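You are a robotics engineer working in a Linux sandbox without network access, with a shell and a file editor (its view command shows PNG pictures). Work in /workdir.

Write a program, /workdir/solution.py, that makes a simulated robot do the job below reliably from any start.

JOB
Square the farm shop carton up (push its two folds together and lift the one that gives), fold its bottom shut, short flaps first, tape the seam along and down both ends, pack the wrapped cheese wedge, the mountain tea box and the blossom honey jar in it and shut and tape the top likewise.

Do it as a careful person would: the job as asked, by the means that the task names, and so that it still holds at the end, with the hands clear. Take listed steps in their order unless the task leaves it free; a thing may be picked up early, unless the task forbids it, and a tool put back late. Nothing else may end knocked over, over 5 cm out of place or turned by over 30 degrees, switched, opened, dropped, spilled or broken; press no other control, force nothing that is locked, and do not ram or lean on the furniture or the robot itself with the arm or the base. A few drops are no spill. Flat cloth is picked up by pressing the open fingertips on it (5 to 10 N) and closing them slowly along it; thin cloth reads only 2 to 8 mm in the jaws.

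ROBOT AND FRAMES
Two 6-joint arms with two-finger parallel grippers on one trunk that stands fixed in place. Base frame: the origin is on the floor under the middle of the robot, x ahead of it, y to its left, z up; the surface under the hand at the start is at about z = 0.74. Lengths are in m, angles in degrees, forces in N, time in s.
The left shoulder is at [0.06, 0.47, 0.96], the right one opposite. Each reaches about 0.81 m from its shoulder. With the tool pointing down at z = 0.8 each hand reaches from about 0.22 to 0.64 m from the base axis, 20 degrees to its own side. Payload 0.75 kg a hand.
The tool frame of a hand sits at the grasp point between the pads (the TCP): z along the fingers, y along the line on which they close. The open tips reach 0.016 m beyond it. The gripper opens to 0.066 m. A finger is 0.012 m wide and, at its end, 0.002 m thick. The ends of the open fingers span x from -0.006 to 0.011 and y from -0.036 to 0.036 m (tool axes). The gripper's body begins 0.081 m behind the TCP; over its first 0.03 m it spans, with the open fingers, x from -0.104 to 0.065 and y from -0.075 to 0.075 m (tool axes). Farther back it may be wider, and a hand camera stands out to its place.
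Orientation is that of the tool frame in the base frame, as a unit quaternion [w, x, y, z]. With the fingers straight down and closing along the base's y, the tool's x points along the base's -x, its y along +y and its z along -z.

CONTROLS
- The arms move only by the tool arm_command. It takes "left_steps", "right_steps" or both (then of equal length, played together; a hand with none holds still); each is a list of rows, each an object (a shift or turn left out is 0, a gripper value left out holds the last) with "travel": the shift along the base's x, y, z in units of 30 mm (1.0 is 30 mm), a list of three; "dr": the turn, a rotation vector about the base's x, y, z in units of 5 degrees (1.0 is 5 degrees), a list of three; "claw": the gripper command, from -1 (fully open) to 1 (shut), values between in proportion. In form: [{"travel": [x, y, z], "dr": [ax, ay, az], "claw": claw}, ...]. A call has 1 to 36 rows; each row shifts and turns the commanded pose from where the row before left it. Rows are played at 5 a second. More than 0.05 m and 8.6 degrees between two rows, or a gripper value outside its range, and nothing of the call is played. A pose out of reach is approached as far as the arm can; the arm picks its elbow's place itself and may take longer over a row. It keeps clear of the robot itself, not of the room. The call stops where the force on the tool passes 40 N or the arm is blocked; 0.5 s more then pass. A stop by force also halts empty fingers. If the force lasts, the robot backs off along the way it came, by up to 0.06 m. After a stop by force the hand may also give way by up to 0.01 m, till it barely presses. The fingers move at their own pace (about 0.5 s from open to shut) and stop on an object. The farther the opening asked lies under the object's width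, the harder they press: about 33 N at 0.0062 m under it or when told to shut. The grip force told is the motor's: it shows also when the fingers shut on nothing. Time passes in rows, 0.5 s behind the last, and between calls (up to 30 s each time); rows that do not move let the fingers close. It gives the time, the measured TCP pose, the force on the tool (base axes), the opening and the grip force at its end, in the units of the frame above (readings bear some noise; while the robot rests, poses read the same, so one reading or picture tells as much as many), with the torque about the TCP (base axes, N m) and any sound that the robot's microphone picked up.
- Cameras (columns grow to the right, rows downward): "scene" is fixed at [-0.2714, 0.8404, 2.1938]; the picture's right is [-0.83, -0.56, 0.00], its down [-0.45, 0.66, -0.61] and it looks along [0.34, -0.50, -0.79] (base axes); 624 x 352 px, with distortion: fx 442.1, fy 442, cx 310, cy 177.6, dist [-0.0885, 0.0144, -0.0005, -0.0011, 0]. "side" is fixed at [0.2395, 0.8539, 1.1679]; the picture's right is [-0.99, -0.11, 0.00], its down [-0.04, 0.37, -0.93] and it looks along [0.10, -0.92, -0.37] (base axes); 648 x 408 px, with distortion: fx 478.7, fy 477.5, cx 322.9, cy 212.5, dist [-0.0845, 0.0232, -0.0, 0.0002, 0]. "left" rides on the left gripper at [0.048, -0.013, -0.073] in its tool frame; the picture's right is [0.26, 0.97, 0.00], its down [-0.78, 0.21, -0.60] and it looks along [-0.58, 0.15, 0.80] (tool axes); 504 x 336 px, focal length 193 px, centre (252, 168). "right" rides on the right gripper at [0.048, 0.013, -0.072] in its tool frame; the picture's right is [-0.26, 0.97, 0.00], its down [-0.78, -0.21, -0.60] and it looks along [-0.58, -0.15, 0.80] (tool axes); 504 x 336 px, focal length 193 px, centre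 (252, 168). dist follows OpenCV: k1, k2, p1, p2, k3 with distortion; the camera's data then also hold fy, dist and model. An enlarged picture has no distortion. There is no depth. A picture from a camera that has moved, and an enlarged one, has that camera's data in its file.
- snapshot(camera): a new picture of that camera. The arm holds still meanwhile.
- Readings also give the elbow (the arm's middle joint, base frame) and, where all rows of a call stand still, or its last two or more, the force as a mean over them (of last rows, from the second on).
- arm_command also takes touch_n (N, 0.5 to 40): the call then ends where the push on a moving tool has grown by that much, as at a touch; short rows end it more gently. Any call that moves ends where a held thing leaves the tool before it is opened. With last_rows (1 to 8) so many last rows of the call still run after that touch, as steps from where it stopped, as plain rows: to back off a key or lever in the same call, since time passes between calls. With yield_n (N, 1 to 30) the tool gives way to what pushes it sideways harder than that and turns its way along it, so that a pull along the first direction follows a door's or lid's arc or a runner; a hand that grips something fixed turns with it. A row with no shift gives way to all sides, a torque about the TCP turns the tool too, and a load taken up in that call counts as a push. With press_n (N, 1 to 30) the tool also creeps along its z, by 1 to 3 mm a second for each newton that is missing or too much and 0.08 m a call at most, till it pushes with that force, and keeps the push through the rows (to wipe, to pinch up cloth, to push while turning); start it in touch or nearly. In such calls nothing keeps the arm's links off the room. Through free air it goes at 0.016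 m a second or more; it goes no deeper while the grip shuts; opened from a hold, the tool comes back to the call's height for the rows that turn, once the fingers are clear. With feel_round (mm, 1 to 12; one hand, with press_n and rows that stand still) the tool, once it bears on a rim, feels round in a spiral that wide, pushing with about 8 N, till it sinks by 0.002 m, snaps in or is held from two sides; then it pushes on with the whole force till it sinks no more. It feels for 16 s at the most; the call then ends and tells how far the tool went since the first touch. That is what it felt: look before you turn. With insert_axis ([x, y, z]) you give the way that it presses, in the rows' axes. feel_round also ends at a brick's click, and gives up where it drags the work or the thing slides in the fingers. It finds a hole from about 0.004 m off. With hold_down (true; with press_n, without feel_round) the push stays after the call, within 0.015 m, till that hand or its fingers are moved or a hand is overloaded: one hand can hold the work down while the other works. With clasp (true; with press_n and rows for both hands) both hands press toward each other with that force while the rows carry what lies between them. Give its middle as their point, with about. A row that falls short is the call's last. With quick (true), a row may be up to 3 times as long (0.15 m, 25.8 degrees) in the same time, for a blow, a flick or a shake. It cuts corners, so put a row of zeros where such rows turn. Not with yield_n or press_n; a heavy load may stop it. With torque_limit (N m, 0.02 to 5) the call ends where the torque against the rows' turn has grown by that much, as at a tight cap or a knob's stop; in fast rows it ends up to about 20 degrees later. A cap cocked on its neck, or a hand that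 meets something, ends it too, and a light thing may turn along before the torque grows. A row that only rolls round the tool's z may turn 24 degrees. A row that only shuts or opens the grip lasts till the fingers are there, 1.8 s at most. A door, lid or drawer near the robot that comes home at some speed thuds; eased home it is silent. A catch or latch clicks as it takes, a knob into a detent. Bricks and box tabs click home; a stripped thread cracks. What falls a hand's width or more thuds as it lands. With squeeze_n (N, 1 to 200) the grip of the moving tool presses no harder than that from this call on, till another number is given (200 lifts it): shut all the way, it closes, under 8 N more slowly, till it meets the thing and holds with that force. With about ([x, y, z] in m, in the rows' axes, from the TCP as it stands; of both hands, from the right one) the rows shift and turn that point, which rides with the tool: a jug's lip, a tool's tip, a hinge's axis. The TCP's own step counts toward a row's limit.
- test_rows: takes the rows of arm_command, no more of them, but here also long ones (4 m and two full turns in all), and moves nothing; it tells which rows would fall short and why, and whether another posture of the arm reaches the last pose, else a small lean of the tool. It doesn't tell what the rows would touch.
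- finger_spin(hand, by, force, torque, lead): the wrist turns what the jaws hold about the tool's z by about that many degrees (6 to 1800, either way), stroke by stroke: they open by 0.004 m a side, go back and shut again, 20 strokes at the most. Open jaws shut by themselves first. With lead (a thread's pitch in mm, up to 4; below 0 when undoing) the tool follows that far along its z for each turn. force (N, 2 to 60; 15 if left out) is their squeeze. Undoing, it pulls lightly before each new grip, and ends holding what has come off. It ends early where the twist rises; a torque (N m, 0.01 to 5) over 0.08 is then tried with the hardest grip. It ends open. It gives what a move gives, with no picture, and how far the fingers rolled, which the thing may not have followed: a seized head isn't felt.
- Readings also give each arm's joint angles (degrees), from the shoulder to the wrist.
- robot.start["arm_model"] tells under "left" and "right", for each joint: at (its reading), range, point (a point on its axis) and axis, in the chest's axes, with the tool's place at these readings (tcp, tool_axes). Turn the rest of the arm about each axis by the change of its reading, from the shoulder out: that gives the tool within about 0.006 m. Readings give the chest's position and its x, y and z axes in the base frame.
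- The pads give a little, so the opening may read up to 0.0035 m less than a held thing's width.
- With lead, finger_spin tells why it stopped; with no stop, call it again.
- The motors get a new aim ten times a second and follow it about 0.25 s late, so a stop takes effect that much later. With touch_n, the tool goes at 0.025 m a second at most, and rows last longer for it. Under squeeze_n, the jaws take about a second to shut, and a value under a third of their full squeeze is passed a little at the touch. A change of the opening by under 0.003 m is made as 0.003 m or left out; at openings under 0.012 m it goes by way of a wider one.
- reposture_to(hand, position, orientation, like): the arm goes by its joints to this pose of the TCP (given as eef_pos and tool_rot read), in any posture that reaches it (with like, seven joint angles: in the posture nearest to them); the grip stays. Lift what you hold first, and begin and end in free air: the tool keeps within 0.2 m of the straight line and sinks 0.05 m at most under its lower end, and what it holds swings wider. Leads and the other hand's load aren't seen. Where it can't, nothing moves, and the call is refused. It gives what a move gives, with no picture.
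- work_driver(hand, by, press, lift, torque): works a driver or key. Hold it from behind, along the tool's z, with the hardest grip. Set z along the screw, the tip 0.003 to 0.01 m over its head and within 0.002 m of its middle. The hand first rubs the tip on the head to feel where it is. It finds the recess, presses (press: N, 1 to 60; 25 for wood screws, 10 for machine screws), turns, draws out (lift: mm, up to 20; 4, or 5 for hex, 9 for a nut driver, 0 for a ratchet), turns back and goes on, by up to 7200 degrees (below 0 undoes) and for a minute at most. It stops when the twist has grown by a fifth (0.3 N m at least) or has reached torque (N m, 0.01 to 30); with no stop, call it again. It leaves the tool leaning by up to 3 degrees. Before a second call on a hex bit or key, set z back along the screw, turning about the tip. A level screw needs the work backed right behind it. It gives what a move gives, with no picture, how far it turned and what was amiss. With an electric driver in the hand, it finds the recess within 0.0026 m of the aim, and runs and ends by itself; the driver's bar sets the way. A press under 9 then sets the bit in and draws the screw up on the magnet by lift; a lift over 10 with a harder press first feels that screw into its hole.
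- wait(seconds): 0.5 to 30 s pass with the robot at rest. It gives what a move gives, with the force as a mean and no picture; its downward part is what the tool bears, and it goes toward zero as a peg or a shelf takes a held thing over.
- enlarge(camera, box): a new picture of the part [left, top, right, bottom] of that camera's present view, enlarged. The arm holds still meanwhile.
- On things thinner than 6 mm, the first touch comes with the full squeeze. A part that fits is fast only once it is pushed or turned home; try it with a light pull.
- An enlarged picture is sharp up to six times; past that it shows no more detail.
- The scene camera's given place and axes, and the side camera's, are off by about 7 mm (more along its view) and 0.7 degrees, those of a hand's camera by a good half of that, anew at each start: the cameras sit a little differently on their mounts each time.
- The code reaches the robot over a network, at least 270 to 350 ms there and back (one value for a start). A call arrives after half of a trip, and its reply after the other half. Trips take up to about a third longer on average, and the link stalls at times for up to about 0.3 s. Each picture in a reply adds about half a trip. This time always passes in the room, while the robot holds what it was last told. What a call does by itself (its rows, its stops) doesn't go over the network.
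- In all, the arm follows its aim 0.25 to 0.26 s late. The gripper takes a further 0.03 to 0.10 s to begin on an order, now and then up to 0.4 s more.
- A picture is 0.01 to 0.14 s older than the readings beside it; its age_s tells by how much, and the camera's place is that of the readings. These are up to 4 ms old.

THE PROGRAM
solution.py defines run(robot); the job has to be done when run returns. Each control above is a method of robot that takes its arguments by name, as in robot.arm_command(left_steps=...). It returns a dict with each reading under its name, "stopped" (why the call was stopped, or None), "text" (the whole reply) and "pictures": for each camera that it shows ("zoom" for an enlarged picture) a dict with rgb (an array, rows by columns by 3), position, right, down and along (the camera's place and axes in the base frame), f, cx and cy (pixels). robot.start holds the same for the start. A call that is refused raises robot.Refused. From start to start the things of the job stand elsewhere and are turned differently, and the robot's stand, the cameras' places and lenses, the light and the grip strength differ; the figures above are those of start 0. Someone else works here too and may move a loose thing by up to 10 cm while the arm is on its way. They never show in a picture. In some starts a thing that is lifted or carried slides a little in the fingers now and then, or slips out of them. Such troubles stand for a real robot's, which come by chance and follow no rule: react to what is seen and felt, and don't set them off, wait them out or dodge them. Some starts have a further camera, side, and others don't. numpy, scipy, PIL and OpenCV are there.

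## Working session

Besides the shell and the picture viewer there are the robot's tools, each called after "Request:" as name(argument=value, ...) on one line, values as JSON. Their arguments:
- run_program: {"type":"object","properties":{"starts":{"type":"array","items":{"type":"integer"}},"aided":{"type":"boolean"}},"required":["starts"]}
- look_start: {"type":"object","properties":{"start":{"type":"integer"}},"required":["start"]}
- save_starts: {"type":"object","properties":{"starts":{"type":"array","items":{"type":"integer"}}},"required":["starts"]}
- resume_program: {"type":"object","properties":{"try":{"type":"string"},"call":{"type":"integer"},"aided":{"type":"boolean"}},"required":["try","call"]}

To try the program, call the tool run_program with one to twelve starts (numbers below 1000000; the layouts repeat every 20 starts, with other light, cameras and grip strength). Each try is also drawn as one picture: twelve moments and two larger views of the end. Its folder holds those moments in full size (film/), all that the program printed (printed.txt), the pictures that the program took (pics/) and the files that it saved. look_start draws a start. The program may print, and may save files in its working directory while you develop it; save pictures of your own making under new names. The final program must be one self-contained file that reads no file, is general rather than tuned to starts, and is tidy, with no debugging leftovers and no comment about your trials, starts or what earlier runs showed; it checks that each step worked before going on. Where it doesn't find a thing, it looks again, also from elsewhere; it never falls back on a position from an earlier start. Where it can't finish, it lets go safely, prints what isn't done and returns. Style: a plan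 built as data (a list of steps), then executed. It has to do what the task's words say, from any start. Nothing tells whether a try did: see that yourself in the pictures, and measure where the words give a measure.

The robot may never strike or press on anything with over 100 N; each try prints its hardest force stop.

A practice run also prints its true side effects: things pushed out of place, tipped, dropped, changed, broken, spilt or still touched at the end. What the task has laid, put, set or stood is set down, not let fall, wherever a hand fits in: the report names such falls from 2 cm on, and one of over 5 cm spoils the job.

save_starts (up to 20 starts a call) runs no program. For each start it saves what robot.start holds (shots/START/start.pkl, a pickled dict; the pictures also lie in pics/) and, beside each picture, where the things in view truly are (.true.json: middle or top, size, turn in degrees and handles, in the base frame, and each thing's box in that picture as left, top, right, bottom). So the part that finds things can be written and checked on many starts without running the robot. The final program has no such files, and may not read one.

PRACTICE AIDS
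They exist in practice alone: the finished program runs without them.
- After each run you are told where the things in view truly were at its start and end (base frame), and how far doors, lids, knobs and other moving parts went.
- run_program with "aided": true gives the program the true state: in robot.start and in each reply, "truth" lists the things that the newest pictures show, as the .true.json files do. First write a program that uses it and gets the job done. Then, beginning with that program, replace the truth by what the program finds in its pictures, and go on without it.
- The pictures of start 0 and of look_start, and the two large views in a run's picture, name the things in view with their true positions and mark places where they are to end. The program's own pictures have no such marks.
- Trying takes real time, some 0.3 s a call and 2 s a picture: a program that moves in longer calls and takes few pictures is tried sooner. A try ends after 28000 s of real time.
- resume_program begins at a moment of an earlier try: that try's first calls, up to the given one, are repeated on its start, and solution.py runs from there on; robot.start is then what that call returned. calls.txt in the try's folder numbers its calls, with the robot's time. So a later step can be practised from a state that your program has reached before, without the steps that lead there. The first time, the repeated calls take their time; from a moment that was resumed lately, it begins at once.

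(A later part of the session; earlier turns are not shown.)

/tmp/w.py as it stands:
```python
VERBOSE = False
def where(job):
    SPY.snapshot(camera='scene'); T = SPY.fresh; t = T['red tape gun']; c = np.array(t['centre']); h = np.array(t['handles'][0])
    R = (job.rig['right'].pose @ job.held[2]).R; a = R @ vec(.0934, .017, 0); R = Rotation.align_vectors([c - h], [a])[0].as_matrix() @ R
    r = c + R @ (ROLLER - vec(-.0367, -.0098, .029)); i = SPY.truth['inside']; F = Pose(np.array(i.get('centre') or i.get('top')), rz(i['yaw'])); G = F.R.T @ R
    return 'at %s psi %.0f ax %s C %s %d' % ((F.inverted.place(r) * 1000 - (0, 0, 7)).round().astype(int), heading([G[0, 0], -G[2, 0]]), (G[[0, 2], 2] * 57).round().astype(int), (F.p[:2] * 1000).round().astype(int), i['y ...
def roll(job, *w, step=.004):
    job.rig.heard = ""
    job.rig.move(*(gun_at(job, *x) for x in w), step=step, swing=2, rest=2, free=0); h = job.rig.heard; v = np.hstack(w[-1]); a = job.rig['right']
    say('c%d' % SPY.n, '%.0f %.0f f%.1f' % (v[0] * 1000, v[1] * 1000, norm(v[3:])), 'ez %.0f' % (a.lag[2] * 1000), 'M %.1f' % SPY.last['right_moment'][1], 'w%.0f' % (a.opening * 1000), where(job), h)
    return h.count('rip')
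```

```bash
cd /workdir; wc -l src/*.py; cat src/d5_tape.py
```

```text
   210 src/a_geom.py
   214 src/b_arms.py
   378 src/c_vision.py
   151 src/d1_find.py
   248 src/d2_goods.py
   218 src/d3_carton.py
   185 src/d4_flaps.py
   306 src/d5_tape.py
    85 src/e_plan.py
   133 src/z_dev.py
  2128 total


# ---------------------------------------------------------------------------------------------
# Steps: the tape gun
# ---------------------------------------------------------------------------------------------

DROOP = 42                      # the gun's head sinks by this much, till its tail bears on the hand
FLEX = 7                        # degrees by which it gives in the fingers, per N m
NOSE = 0.196                    # from the grip to where the head rests on the table
SKID = 0.014                    # the head slides forward as the handle is laid down
HEAD_WEIGHT = 3                 # as if it hung at the roller
WALL = END + ROLLER_RADIUS      # where the roller touches an end wall
FLAP_TOP = LONG_HINGE + BOARD / 2
FACINGS = (-90, 0, 90)          # of the near wall, the top and the far wall; on these the gun has:
LEAN = (22, 22, 5)              # a lean onto the roller's right end
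TOE_IN = (-8, 5, 3)             # a turn about their normal
LANE = (0.004, 0.013, 0.009)    # an aim to the left of the seam
LIFTED = 2 * ROLLER_RADIUS      # at this height it has no lean, lest it slide off its tail
WALL_RIPS, SEAM_RIPS = 3, 12    # so often the roll is heard along an end wall, and along the seam
SHIFTS = (-0.012, 0.012, -0.024, 0.024)                     # across the seam, where the tape won't stick
SWUNG_OUT = Pose(vec(0.37, -0.45, 1.1), rz(199) @ DOWN)     # between these the gun is swung round
SWUNG_IN = Pose(SWUNG_OUT.p, rz(90) @ DOWN)


def take_gun(job):
    """Lifts the gun's handle in a light grip while its head stays down, and then grips it hard."""
    rig, arm = job.rig, job.rig["right"]
    rig.travel({"right": PARK["right"]}, above=ALOFT)
    find(job, GUN)
    for _ in range(5):
        fitting = (grip for grip in grips(GUN, (0, -10)) if can_hold(job, "right", GUN, job.places[GUN], grip))
        job.gun_grip = next(fitting, None)
        if job.gun_grip is None:
            raise Failed("the tape gun is out of the right hand's reach")
        if pick_up(job, "right", GUN, job.gun_grip, 10, 0.9):
            break
    else:
        raise Failed("the tape gun could not be picked up")
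    if job.gun_home is None or job.gun_left is not None and norm((job.held.taken_from - job.gun_left)[:2]) > 0.02:
        job.gun_home = job.held.taken_from
    job.gun_left = None
    arm.load = (0.15, np.zeros(3))
    rig.move(*({"right": pose} for pose in gun_lift(job, job.held.taken_from)[1:]), step=0.012, rest=2, free=0)
    rig.grip("right", 0)
    arm.load = (0.25, vec(0.04, 0, 0.05))
    rig.travel({"right": SWUNG_OUT}, above=0.97, free=0)
    job.held.pose = gun_in_hand(0, 0, 0)


def gun_in_hand(x, y, z):
    """The gun's pose in the hand for a shift of the grip: the farther out, the more it droops."""
    return Pose(vec(0.01 + x, y, z), ry(-DROOP - 370 * z)) @ grips(GUN, [0])[0].inverted


def measure_gun(job):
    x, _, z = fit_held(job, [("red", HANDLE)], gun_in_hand, [(0, 0, 0), (0, 0, 0.012)], (0.01, 0.0015, 0.005))
    job.held.pose = gun_in_hand(x, 0, z)
    job.rig["right"].contact = job.held.pose.place(ROLLER)


def gun_lift(job, place):
    """The hand's way up from the gun lying at a place, leaving the gun's head where it is."""
    pose = table_frame(place) @ job.gun_grip.but(opening=None)
    return [pose + NOSE * (pose.R[:, 0] * (1 - cos(angle)) + Z * sin(angle)) for angle in np.linspace(0, DROOP + 10, 5)]


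def return_gun(job):
    rig = job.rig
    rest, *lower, top = gun_lift(job, job.gun_home - rz(job.gun_home[2]) @ X * SKID)
    for pose in (SWUNG_IN, SWUNG_OUT)[norm(turn_of(rig["right"].aim.R @ rest.R.T)) < 60:]:
        rig.travel({"right": pose}, free=0)
    rig.travel({"right": top}, above=0.97, free=0)
    rig.move(*({"right": pose} for pose in lower[::-1]), step=0.015, free=0)
    rig["right"].load, rig["right"].contact = (0.0, TIP), TIP
    rig.move({"right": rest + Z * 0.0015}, step=0.008, rest=2, free=0)
    let_go(job)
    rig.move({"right": hover(rest)}, rest=1)


def check_gun(job):
    """Looks whether the gun lies where it was, and sets it right if it does not."""
    for _ in range(3):
        find(job, GUN)
        off = job.places[GUN] - job.gun_home
        if norm(off[:2]) < 0.03 and abs(wrap(off[2])) < 15:
            job.gun_left = job.places[GUN]
            return
        take_gun(job)
        return_gun(job)
    raise Failed("the tape gun is not back in its place")


def gun_at(job, along, height, pitch, force=(0, 0, 0)):
    """The right hand's waypoint for the roller's middle at a place along the seam and a height over
    the flaps, the handle raised by pitch and the roller pressing with a force. Lean and toe-in keep
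    the gun's tail against the hand. The lean goes with the nudge across the seam, as both make up
    for a misjudged droop, and it is less where the wrist would straighten."""
    facing = np.sign(along) * np.interp(height, (0, ROLLER_RADIUS), (90, 0))
    most, toe_in, lane = (np.interp(facing, FACINGS, values) for values in (LEAN, TOE_IN, LANE))
    most = np.interp(height, (ROLLER_RADIUS, LIFTED), (most + 150 * job.nudge[1], 0))
    ahead, _, normal = ry(facing).T
    middle, push = vec(along, lane, FLAP_TOP + height) + job.nudge, job.carton.R @ force
    hands = []
    for lean in np.arange(min(most, 4), most + 0.5):
        roller = job.carton @ Pose(middle + normal * ROLLER_HALF * sin(lean),
                                   turn(-toe_in * normal) @ turn(lean * ahead) @ ry(pitch) @ rx(90))
        hand = roller @ (job.held.pose.inverted + -ROLLER)
        flex = turn(FLEX * np.cross(roller.p - hand.p, push + Z * HEAD_WEIGHT))
        hand = Pose(hand.p, flex @ hand.R, push=push)
        joints = true_joints("right", hand, job.rig["right"].errors)
        if hands and joints is not None and joints[4] - job.rig["right"].errors[4] < 14:
            break
        hands.append(hand)
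    return {"right": hands[-1]}


def roll(job, *stations, step=0.004):
    """Moves the gun, and returns what the tape was heard to do: "rip" as it comes off the roll,
    "snap" as it parts."""
    job.rig.heard = ""
    job.rig.move(*(gun_at(job, *station) for station in stations), step=step, swing=step * 500, rest=2, free=0)
    sounds = re.findall("rip|snap", job.rig.heard)
    job.sounds += sounds
    job.stuck |= "rip" in sounds and len(stations[-1]) > 3
    return sounds


def gun_lag(job):
    return job.rig["right"].lag @ job.carton.R


def pressing(station, share):
    return *station[:3], station[3] * share


def lift_roller(job, station):
    along, height, pitch, force = station
    roll(job, (along - 0.012 * np.sign(force[0]), height - 0.012 * np.sign(force[2]), pitch), step=0.008)


def set_roller(job, station, onward=None):
    """Presses the roller on, and returns the sounds. Just past an edge, it feels its way onward or
    back till it neither slips off that edge nor tears the tape by leaving a gap."""
    gap = False
    for _ in range(7):
        lift_roller(job, station)
        sounds = roll(job, pressing(station, 0), station, step=0.008)
        if onward is None:
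            return sounds
        slipped = gun_lag(job) @ station[3] > 0.013 * norm(station[3])
        gap = not slipped and ("snap" in sounds or gap and not sounds)
        if not slipped and not gap:
            return sounds
        lift_roller(job, station)
        job.nudge += 0.005 * onward * (1 if slipped else -1)
    raise Failed("the roller would not stay on the carton")


def trials(job):
    """Yields the factor for the roller's force, for one try after another. Where the tape has
    stuck it tries again harder, and else it shifts the aim across the seam."""
    lane, shifts, share = job.nudge[1], list(SHIFTS), 1
    for attempt in range(10):
        job.stuck = False
        yield share
        if job.stuck and (attempt == 0 or job.nudge[1] != lane):
            lane, shifts, share = job.nudge[1], list(SHIFTS), 1.2
            continue
        shifts = [shift for shift in shifts if abs(lane + shift) < 0.035]
        if not shifts:
            break
        job.nudge[1], share = lane + shifts.pop(0), 1.15
    raise Failed("the tape would not stick")


def tape_wall(job, stations, onward=None):
    """Rolls up or down an end wall till enough tape has come off the roll in one piece, and returns
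    the station where it has. If it only began too late, it begins again from farther back."""
    for share in trials(job):
        for _ in range(2):
            sounds, heard = set_roller(job, pressing(stations[0], share), onward), 0
            for at, station in enumerate(stations[1:], 1):
                news = roll(job, pressing(station, share))
                sounds, heard = sounds + news, at if news else heard
                if sounds[-WALL_RIPS:] == ["rip"] * WALL_RIPS:
                    return station
                if at - heard > 4 or station[1] + job.nudge[2] + gun_lag(job)[2] > -0.012 and onward is None:
                    break
            lift_roller(job, station)
            if not heard or at - heard > 3:
                break
            job.nudge[2] += 0.005 * np.sign(stations[0][1] - stations[1][1])


def tape_seam(job, stations, onward=None):
    """Rolls along the seam to the last station or the seam's end, and returns where the tape was
    last heard. Where it falls silent or tears, the roller goes back there for another try."""
    heard = 0
    for share in trials(job):
        first = max(heard - 1, 0)
        set_roller(job, pressing(stations[first], share), None if first else onward)
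        level, patience = -np.inf, 0.048
        for at, station in list(enumerate(stations))[first + 1:]:
            along, sounds = station[0], roll(job, pressing(station, share))
            if "snap" in sounds:
                break
            if sounds:
                heard, patience = at, 0.034
            level = max(level, gun_lag(job)[2]) if along < -0.085 else -np.inf
            silence, dropped = stations[heard][0] - along, gun_lag(job)[2] < level - 0.0035
            whole = job.sounds[-WALL_RIPS - SEAM_RIPS:] == ["rip"] * (WALL_RIPS + SEAM_RIPS)
            at_end = sounds and along < (-0.098 if whole else -0.106)
            if (at_end or dropped or station is stations[-1]) and silence < 0.03:
                return stations[heard][0]
            if dropped or silence > patience:
                break
        lift_roller(job, station)


def cut_tape(job, last):
    """Tips the gun over its roller till the blade meets the wall and the tape is heard to snap."""
    roll(job, (-WALL, last[1] + 0.006, last[2], X * 2))
    job.nudge[2] = 0
    for height, pitch in itertools.product((-0.048, -0.038), (45, 51, 57, 63)):
        if roll(job, (-WALL, height, pitch, X * (3 if pitch < 50 else 4)))[-1:] == ["snap"]:
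            return
    raise Failed("the tape was not cut")


def tape_far_end(job):
    """The handle stands steeply here, to clear the left hand."""
    rig, job.nudge, job.sounds = job.rig, np.zeros(3), []
    rig.travel({"right": SWUNG_IN}, free=0)
    rig.travel(gun_at(job, WALL + 0.015, LIFTED, 66), free=0)
    measure_gun(job)
    rig.move(gun_at(job, WALL + 0.015, -0.045, 76), step=0.012, rest=2)
    tape_wall(job, [(WALL, height, 76, X * -9) for height in np.arange(-0.045, 0.017, 0.007)])
    job.nudge[[0, 2]] = -0.01, 0        # the push has left the gun tipped in the fingers
    roll(job, (WALL + 0.008, -0.005, 76), (WALL, LIFTED, 74))
    seam = [(along, ROLLER_RADIUS, 72, Z * -10) for along in np.arange(0.091, 0.02, -0.007)]
    job.taped_to = tape_seam(job, seam, -X) + job.nudge[0]
    job.nudge[0] = 0


def tape_near_end(job):
    """The left hand makes way while the roller holds the flaps, and then steadies the far end."""
    rig = job.rig
    pitches = (15, 15) if job.carton.p[2] > UPRIGHT else (24, 39)       # to clear the platform

    def seam(first, last, spacing):
        return [(along, ROLLER_RADIUS, np.interp(along, (-0.11, 0.04), (35, 46)), Z * -10)
                for along in np.arange(first, last, -spacing)]

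    left = rig["left"].aim.but(push=np.zeros(3))
    rig.move({"left": left.back(0.025)}, {"left": left + job.carton.R @ vec(-0.01, 0.15, 0.05)}, step=0.015, free=0)
    roll(job, *((0.025, LIFTED, pitch) for pitch in range(72, 45, -5)), step=0.008)
    job.taped_to = tape_seam(job, seam(job.taped_to + 0.018, -0.07, 0.007))
    hold = job.carton @ tips_at((0.08, 0.012, FLAP_TOP), leaning(-70, 35, -160), opening=0.03)
    rig.travel({"left": hold + job.carton.R @ vec(0, 0.12, 0.07)}, free=0)
    rig.move({"left": hold + Z * 0.05}, {"left": hold + Z * 0.01}, rest=2)
    rig.move({"left": hold.but(push=Z * -14)}, step=0.003, rest=2, free=0)
    last = tape_seam(job, seam(job.taped_to, -0.16, 0.004))
    roll(job, (last, LIFTED, 35), (-WALL - 0.025, LIFTED, 35), step=0.014)
    rig.move({"left": hold.but(push=job.carton.R @ vec(-3, 0, -14))}, rest=1, free=0)
    job.nudge[0] = -0.004
    wall = [(-WALL, height, np.interp(height, (-0.06, -0.02), pitches[::-1]), X * 7)
            for height in np.arange(-0.016, -0.07, -0.007)]
    cut_tape(job, tape_wall(job, wall, -Z))
    rig.move(gun_at(job, -WALL - 0.025, -0.03, 50), gun_at(job, -WALL - 0.03, 0.04, 50), step=0.01, free=0)
    rig.move({"left": hold + Z * 0.06}, step=0.015, free=0)
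    rig.travel({"left": PARK["left"]}, above=ALOFT)


def bare_spots(job, side, spots, normal):
    """How many of some spots on a face of the carton are seen to have no tape on them, looking
    just like the card on either side."""
    rig, middle = job.rig, job.carton.place(spots.mean(0))
    clear = job.carton.p[2] + FLAP_TOP + 0.04

    def facing(pose):
        sight = pose.place(rig[side].camera.p) - middle
        return sight @ job.carton.R @ normal / norm(sight)

    poses = viewpoints(rig[side], middle, (0.22, 0.28), clear, (25, 35, 45), 0.1, 0.61)
    best = max(map(facing, poses), default=0)
    if best < 0.2:
        return 0
    rig.travel({side: nearest(side, [pose for pose in poses if facing(pose) > best - 0.08])}, above=clear)
    view = rig.look(side)
    rig.travel({side: PARK[side]}, above=clear)
    pixels = view.project(job.carton.place(spots + vec(0.011, -0.011, 0.045, -0.045)[:, None, None] * Y))
    tones = np.array([sample(view.saturation, pixels), np.log(sample(view.value, pixels) + 1)])
    in_sight = sample(view.past_fingers.astype(float), pixels).min(0) > 0.9
    return int((in_sight & (np.linalg.norm(tones[:, :2] - tones[:, 2:], axis=0).min(0) < 0.07)).sum())


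def check_tape(job):
    measure_carton(job, (90, 90, 90, 90))
    job.rig.travel(PARK, above=ALOFT)
    down = FLAP_TOP - vec(0.015, 0.032, 0.05)
    faces = [("seam", "left", block(np.linspace(-0.1, 0.1, 12), [0], [FLAP_TOP]), Z),
             ("near end", "left", block([-END], [0], down), -X),
             ("far end", "right", block([END], [0], down), X)]
    for name, side, spots, normal in faces:
        if bare_spots(job, side, spots, normal):
            raise Failed(f"the tape has a gap at the {name}")
```

```bash
cd /workdir; cat t37.py; cat x/lv.py; cat x/w.py; cat src/z_dev.py
```

```text
from vd import *
import sys
def load(run):
    R={r['n']:r for r in recs(run)}; out=[]
    with open(f'runs/{run}/gun.pkl','rb') as f:
        while True:
            try: g=pickle.load(f)
            except EOFError: break
            g['L'],g['R']=R[g['n']],R[g['n']+1]; out.append(g)
    return out
STRIP=np.array([[x,y,z] for x,y in ((0.048,0.0244),(0.0946,-0.0672),(0.1,-0.0728),(0.107,-0.0738)) for z in (0.005,0.053)])
PARTS=[S.GUN.parts[1],("tape",STRIP),("red",S.HANDLE)]
def inhand(v):
    base=S.gun_in_hand(*v[:3]); return S.Pose(np.zeros(3),S.turn(base.R@v[3:]))@base
if __name__=='__main__':
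  ims=[]; guess=None
  for g in load(sys.argv[1]):
    A=arms(); L,Rv=mkview(g['L'],A,True),mkview(g['R'],A,True); Rv.known[:]=True
    shape=lambda v:[(c,(Rv.tool@inhand(v)).place(p)) for c,p in PARTS]
    if g['what']=='hover': guess=np.zeros(6)
    t=time.time(); f=S.fit_outline([L,Rv],shape,guess,(.008,.0015,.005,5,3,5),(25,12,6,3)); guess=f.values
    G=Rv.tool@inhand(f.values); T=S.Pose(*g['gun']); C=S.Pose(*g['carton']); k=g['true_carton']; K=S.Pose(k[0],S.rz(S.wrap(S.heading(k[1][:,0]),180)))
    cs=lambda v:S.carton_parts(S.Pose(C.p+C.R@S.vec(*v[:3]),C.R@S.rz(v[3])),90,[90]*4,90)
    fc=S.fit_outline([L],cs,np.zeros(4),(.004,.008,.002,2),(14,7,3)); C2=S.Pose(C.p+C.R@fc.values[:3],C.R@S.rz(fc.values[3]))
    I=lambda v:' '.join('%4.0f'%x for x in v)
    tr=K.inverted.place(T.place(S.ROLLER))*1000
    print(g['n'],'%-7s'%g['what'],I(f.values*([1000]*3+[1]*3)),f.matched,f.in_sight,'| abs',I((G.place(S.ROLLER)-T.place(S.ROLLER))@K.R*1000),'rot',I(S.turn_of(G.R@T.R.T)@K.R),'| C',I(fc.values*(1000,1000,1000,1)),'%.2f'%fc.support,'rel',I(C2.inverted.place(G.place(S.ROLLER))*1000-tr))
    ims.append(show(L,shape(f.values)+cs(fc.values),sc=2)[200:,200:700]); ims.append(cv2.resize(show(Rv,shape(f.values)),(500,472)))
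  cv2.imwrite('v/a.png',np.vstack([np.hstack(ims[0:3]),np.hstack([ims[3],ims[4],ims[-2]])]))
def true_gun(job):
    SPY.snapshot(camera='scene'); T = SPY.fresh; t = T['red tape gun']; c = np.array(t['centre']); h = np.array(t['handles'][0])
    R0 = (job.rig['right'].pose @ job.held.pose).R; a = R0 @ vec(.0934, .017, 0); R = Rotation.align_vectors([c - h], [a])[0].as_matrix() @ R0
    u = (c - h) / norm(c - h); R = min((turn(u * k) @ R for k in np.arange(-25, 26, .5)), key=lambda Q: abs(np.degrees(np.arccos(Q[2, 2])) - t['tilt']) + .1 * norm(turn_of(Q @ R.T)))
    return Pose(c - R @ vec(-.0367, -.0098, .029), R), true_carton(T, True)
def record(job, what):
    job.rig.look('left'); n = SPY.n; job.rig.look('right'); G, k = true_gun(job)
    with open('gun.pkl', 'ab') as f: pickle.dump(dict(n=n, what=what, gun=(G.p, G.R), true_carton=k, carton=(job.carton.p, job.carton.R), held=(job.held.pose.p, job.held.pose.R), push=job.rig['right'].aim.push), f)
    say('   rec c%d' % n, what, where(job))
_wrap('measure_gun', lambda r, job: record(job, 'hover')); _wrap('lift_roller', lambda r, job, s: record(job, 'lifted')); _wrap('set_roller', lambda r, job, *a: record(job, 'pressed'))
def where(job):
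    SPY.snapshot(camera='scene'); T = SPY.fresh; t = T['red tape gun']; c = np.array(t['centre']); h = np.array(t['handles'][0])
    R0 = (job.rig['right'].pose @ job.held.pose).R; a = R0 @ vec(.0934, .017, 0); R = Rotation.align_vectors([c - h], [a])[0].as_matrix() @ R0
    u = (c - h) / norm(c - h); R = min((turn(u * k) @ R for k in range(-25, 26)), key=lambda Q: abs(np.degrees(np.arccos(Q[2, 2])) - t['tilt']) + .1 * norm(turn_of(Q @ R.T)))
    r = c + R @ (ROLLER - vec(-.0367, -.0098, .029)); k = true_carton(T, True)
    if k is None: return '?'
    F = Pose(k[0], rz(wrap(heading(k[1][:, 0]), 180))); G = F.R.T @ R; I = lambda v: ' '.join('%.0f' % x for x in v)
    return '@%s p%.0f ax %s in %s C %s' % (I(F.inverted.place(r) * 1000 - (0, 0, 52.5)), heading([G[0, 0], -G[2, 0]]), I(G[[0, 2], 2] * 57), I(turn_of(R0.T @ R)), I([*((F.p - job.carton.p) @ F.R * 1000)[:2], wrap(heading(F.R[:, 0]) - heading(job.carton.R[:, 0]))]))
NROLL = [0]
def roll(job, *w, step=.004):
    global VERBOSE
    job.rig.heard = ""; VERBOSE = False
    job.rig.move(*(gun_at(job, *x) for x in w), step=step, swing=step * 500, rest=2, free=0); VERBOSE = True; h = re.findall('rip|snap', job.rig.heard); v = np.hstack(w[-1]); a = job.rig['right']
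    job.sounds += h; job.stuck |= 'rip' in h and len(w[-1]) > 3
    NROLL[0] = 0 if h or len(w) > 1 else NROLL[0] + 1
    if len(v) > 3 or h:
        short = NROLL[0] % 3 and not (globals().get('WHERE', 1) == 2 and v[0] < -.115)
        if short: say('.', end='')
        else: say('c%d' % SPY.n, '%.0f %.0f %.0f f%.0f' % ((v[0] + job.nudge[0]) * 1000, job.nudge[1] * 1000, (v[1] + job.nudge[2]) * 1000, norm(v[3:])), 'e', *(gun_lag(job) * 1000).round().astype(int), 'M%.1f' % SPY.last['right_moment'][1], where(job) if globals().get('WHERE', 1) else '', ''.join(x[0].upper() for x in h))
    return h
# ======== development hook ========
import pickle, time, traceback
np.set_printoptions(precision=3, suppress=True, linewidth=200)
LOG = open('log.txt', 'w')
def say(*a, **k): print(*a, file=LOG, flush=True, **k)
class Spy:
    def __init__(s, rb, n):
        s.rb = rb; s.n = n; s.start = rb.start; s.Refused = rb.Refused; s.truth = {}; s.fresh = {}; s.last = rb.start; s.note(rb.start)
    def note(s, r):
        s.fresh = {t['name'].replace('farm shop carton ', ''): t for t in r.get('truth') or []}; s.truth.update(s.fresh)
    def __getattr__(s, k):
        def f(**kw):
            r = getattr(s.rb, k)(**kw); s.n += 1; s.last = r
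            if k in ('snapshot', 'enlarge'): s.note(r)
            t = {a: b for a, b in r.items() if not a.startswith(('left_', 'right_', 'chest', 'pictures', 'text', 'truth', 'clock', 'stopped')) and 'joints allow' not in a}
            if 'heard' in r.get('text', '') and 'heard' not in t: t['heard*'] = r['text'].partition('heard')[2][:60]
            if r.get('stopped') or (t and k not in ('snapshot', 'enlarge')): say('   c%d TEXT' % s.n, r.get('stopped'), str(t)[:260])
            return r
        return f
SPY = None; VIEWS = []; TAG = ['']; VERBOSE = globals().get('VERBOSE', True)
_move = Rig.move
def _logged_move(self, *ways, **k):
    try: return _move(self, *ways, **k)
    finally:
        if VERBOSE:
            for side in {s for w in ways for s in w}:
                a = self[side]; say(' c%d' % SPY.n, side[0], a.pose.p, 'e', (a.lag * 1000).round(1), turn_of(a.pose.R @ a.aim.R.T).round(1), 'F', np.round(SPY.last.get(side + '_wrist_force', 0)).astype(int), *(('M', np.round(SPY.last.get(side + '_moment', 0), 1)) if a.load[0] > .2 else ()), 'w', a.opening, 'q', a.joints.round().astype(int))
Rig.move = _logged_move
_look = Rig.look
def _logged_look(self, side):
    v = _look(self, side); pic = SPY.last['pictures'][side]; a = self[side]
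    rec = dict(n=SPY.n, tag=TAG[0], side=side, pic={k: x for k, x in pic.items() if k != 'rgb'}, png=cv2.imencode('.png', pic['rgb'])[1].tobytes(), truth=SPY.fresh, camera=(a.camera.p, a.camera.R), errors=a.errors.copy(), joints=a.joints, opening=a.opening)
    with open('views.pkl', 'ab') as f: pickle.dump(rec, f)
    return v
Rig.look = _logged_look
import copy
THINGS = {t.name: t for t in (CHEESE, TEA, JAR, GUN, FLAT_CARTON)}
def freeze(o):
    if isinstance(o, Thing): return ('@T', o.name)
    if isinstance(o, Pose): return ('@P', o.p.tolist(), o.R.tolist(), o.opening, np.asarray(o.push).tolist())
    if isinstance(o, np.ndarray): return ('@A', o.tolist())
    if isinstance(o, np.generic): return o.item()
    if isinstance(o, (Job, Rig, Arm, Held)): return ('@O', type(o).__name__, freeze({k: v for k, v in o.__dict__.items() if k != 'robot'}))
    if isinstance(o, dict): return {freeze(k): freeze(v) for k, v in o.items()}
    if isinstance(o, (list, tuple)): return type(o)(freeze(v) for v in o)
    return o
def thaw(o):
    if isinstance(o, tuple) and o and isinstance(o[0], str) and o[0][:1] == '@':
        if o[0] == '@T': return THINGS[o[1]]
        if o[0] == '@P': return Pose(np.array(o[1]), np.array(o[2]), o[3], np.array(o[4]))
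        if o[0] == '@A': return np.array(o[1])
        x = object.__new__(globals()[o[1]]); x.__dict__.update(thaw(o[2])); return x
    if isinstance(o, dict): return {thaw(k): thaw(v) for k, v in o.items()}
    if isinstance(o, (list, tuple)): return type(o)(thaw(v) for v in o)
    return o
def true_carton(T, raw=False):
    if not any(k.endswith('wall') and 'now' in t for k, t in T.items()): return None
    th = [180 - t['now'] if k == 'back wall' else t['now'] for k, t in T.items() if k.endswith('wall') and 'now' in t][0]
    e = vec(-cos(th), sin(th), 0); m = vec(sin(th), cos(th), 0)
    W = {'front': -.075 * e - .0015 * Y, 'back': .075 * e + .0015 * Y, 'left': .11 * X + .0015 * m, 'right': -.11 * X - .0015 * m}; P = []; Q = []
    for k, t in T.items():
        w = k.split()
        if w[0] not in W: continue
        if w[1] == 'wall': P.append(W[w[0]]); Q.append(t['centre'])
        else: P.append(W[w[0]] + Z * (.051 if w[0] in ('front', 'back') else .047) * (1 if w[1] == 'top' else -1)); Q.append(t['pivot'])
    if len(P) < 3: return None
    P = np.array(P); Q = np.array(Q); R = Rotation.align_vectors(Q - Q.mean(0), P - P.mean(0))[0].as_matrix(); c = Q.mean(0) - R @ P.mean(0)
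    if raw: return c, R
    return '%s hd %.1f Zz %.2f th %.0f ' % (c, wrap(heading(R[:, 0]), 180), R[2, 2], th) + ' '.join('%s=%.0f' % (''.join(w[0] for w in n.split()), t['now']) for n, t in sorted(T.items()) if n.endswith('flap') and abs(t['now']) > 1.5)
def _wrap(name, after):
    f = globals()[name]
    def g(*a, **k):
        r = f(*a, **k); after(r, *a, **k); return r
    globals()[name] = g
def _watched(r, *a, **k):
    T = {}
    for v in r: T.update(v.truth)
    say('   TRUE c%d' % SPY.n, true_carton(T))
def _searched(r, views, thing, *a):
    t = [v for k, v in views[0].truth.items() if k.endswith(thing.name)]
    say('   search c%d' % SPY.n, thing.name, r, 'true', t and (t[0]['centre'], t[0]['yaw'], t[0].get('tilt')))
def _held(r, job):
    h = job.held; g = h.pose; a = job.rig[h.side]; fit = max(FITS[-2 if h.thing is GUN else -3:], key=lambda f: f.matched.sum()); t = [v for k, v in SPY.fresh.items() if k.endswith(h.thing.name)]; G = a.pose @ g
    mid = vec(-.0367, -.0098, .029) if h.thing is GUN else Z * h.thing.room[2] / 2
    say('   HELD c%d' % SPY.n, h.thing.name, (fit.values * (1, 1000, 1000, 1000)[-len(fit.values):]).round(), 'sup %.2f' % fit.support, 'err mm', t and ((G.place(mid) - t[0]['centre']) * 1000).round())
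FITS = []
_wrap('watch', _watched); _wrap('search', _searched); _wrap('measure_held', _held); _wrap('measure_gun', _held)
_wrap('is_packed', lambda r, job, t: say('   packed', t.name, r, job.colour_inside[t]))
_wrap('bare_spots', lambda r, job, side, spots, n: say('   bare', n, r))
_wrap('fit_outline', lambda r, *a, **k: FITS.append(r))
_wrap('fit_carton', lambda r, *a: say('   carton', r, 'support', [round(float(f.support), 2) for f in FITS if f.values is r]))
_wrap('calibrate', lambda r, rig, *a: say('   cal', r.values[:3], 'support %.2f' % r.support, (r.matched / (r.in_sight + 10)).round(1), '\n    ', rig['left'].errors[:6].round(1), rig['right'].errors[:6].round(1)))
_wrap('roll', lambda r, job, *w, **k: say('   roll', [np.round(np.hstack(x), 3).tolist() for x in w[-1:]], job.rig.heard))
_look2 = Rig.look
def _look3(self, side):
    v = _look2(self, side); v.truth = SPY.fresh; return v
Rig.look = _look3
class Stop(BaseException): pass
_run = run; _Job = Job; _print = print
def run(robot):
    global SPY
    first, last = 0, globals().get('LAST', 99); hist = {}
    if 'RESUME' in globals():
        first, n, state = RESUME; SPY = Spy(robot, n); job = thaw(state); job.rig.robot = SPY; job.__dict__.setdefault('sounds', []); job.__dict__.setdefault('stuck', False)
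    else: SPY = Spy(robot, 0); job = Job(SPY)
    skip = [first]
    def logged(k, step, action):
        def f(job):
            if k < skip[0]: return
            skip[0] = 0
            if k not in hist: hist[k] = (SPY.n, freeze(job)); pickle.dump(hist, open('state.pkl', 'wb'))
            if k > last: raise Stop
            say('== %d %s (call %d)' % (k, step.name, SPY.n)); TAG[0] = k
            try: action(job)
            except Failed as e:
                say('   FAILED c%d' % SPY.n, e, [f.name + ':%d' % f.lineno for f in traceback.extract_tb(e.__traceback__)][1:4])
                if globals().get('HALT'): raise Stop
                raise
        return f
    for k, step in enumerate(PLAN): step.action = logged(k, step, step.action)
    try:
        _Job.__init__ = lambda self, r: self.__dict__.update(job.__dict__)
        _run(SPY)
    except Stop: pass
    except Exception as e: say(traceback.format_exc()); print('CRASH', repr(e))
    print('calls', SPY.n)
CAMS = {}
def zoom(point, half, tag, cam='scene'):
    if cam not in CAMS: CAMS[cam] = SPY.snapshot(camera=cam)['pictures'][cam]
    p = CAMS[cam]; d = np.asarray(point) - p['position']; z = d @ p['along']; u = p['cx'] + p['f'] * (d @ p['right']) / z; v = p['cy'] + p['f'] * (d @ p['down']) / z; r = p['f'] * half / z
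    h, w = p['rgb'].shape[:2]
    im = SPY.enlarge(camera=cam, box=[int(max(u - r * 1.3, 0)), int(max(v - r, 0)), int(min(u + r * 1.3, w)), int(min(v + r, h))])['pictures']['zoom']['rgb']
    cv2.imwrite('z%03d_%s.png' % (SPY.n, tag), im[:, :, ::-1])
```

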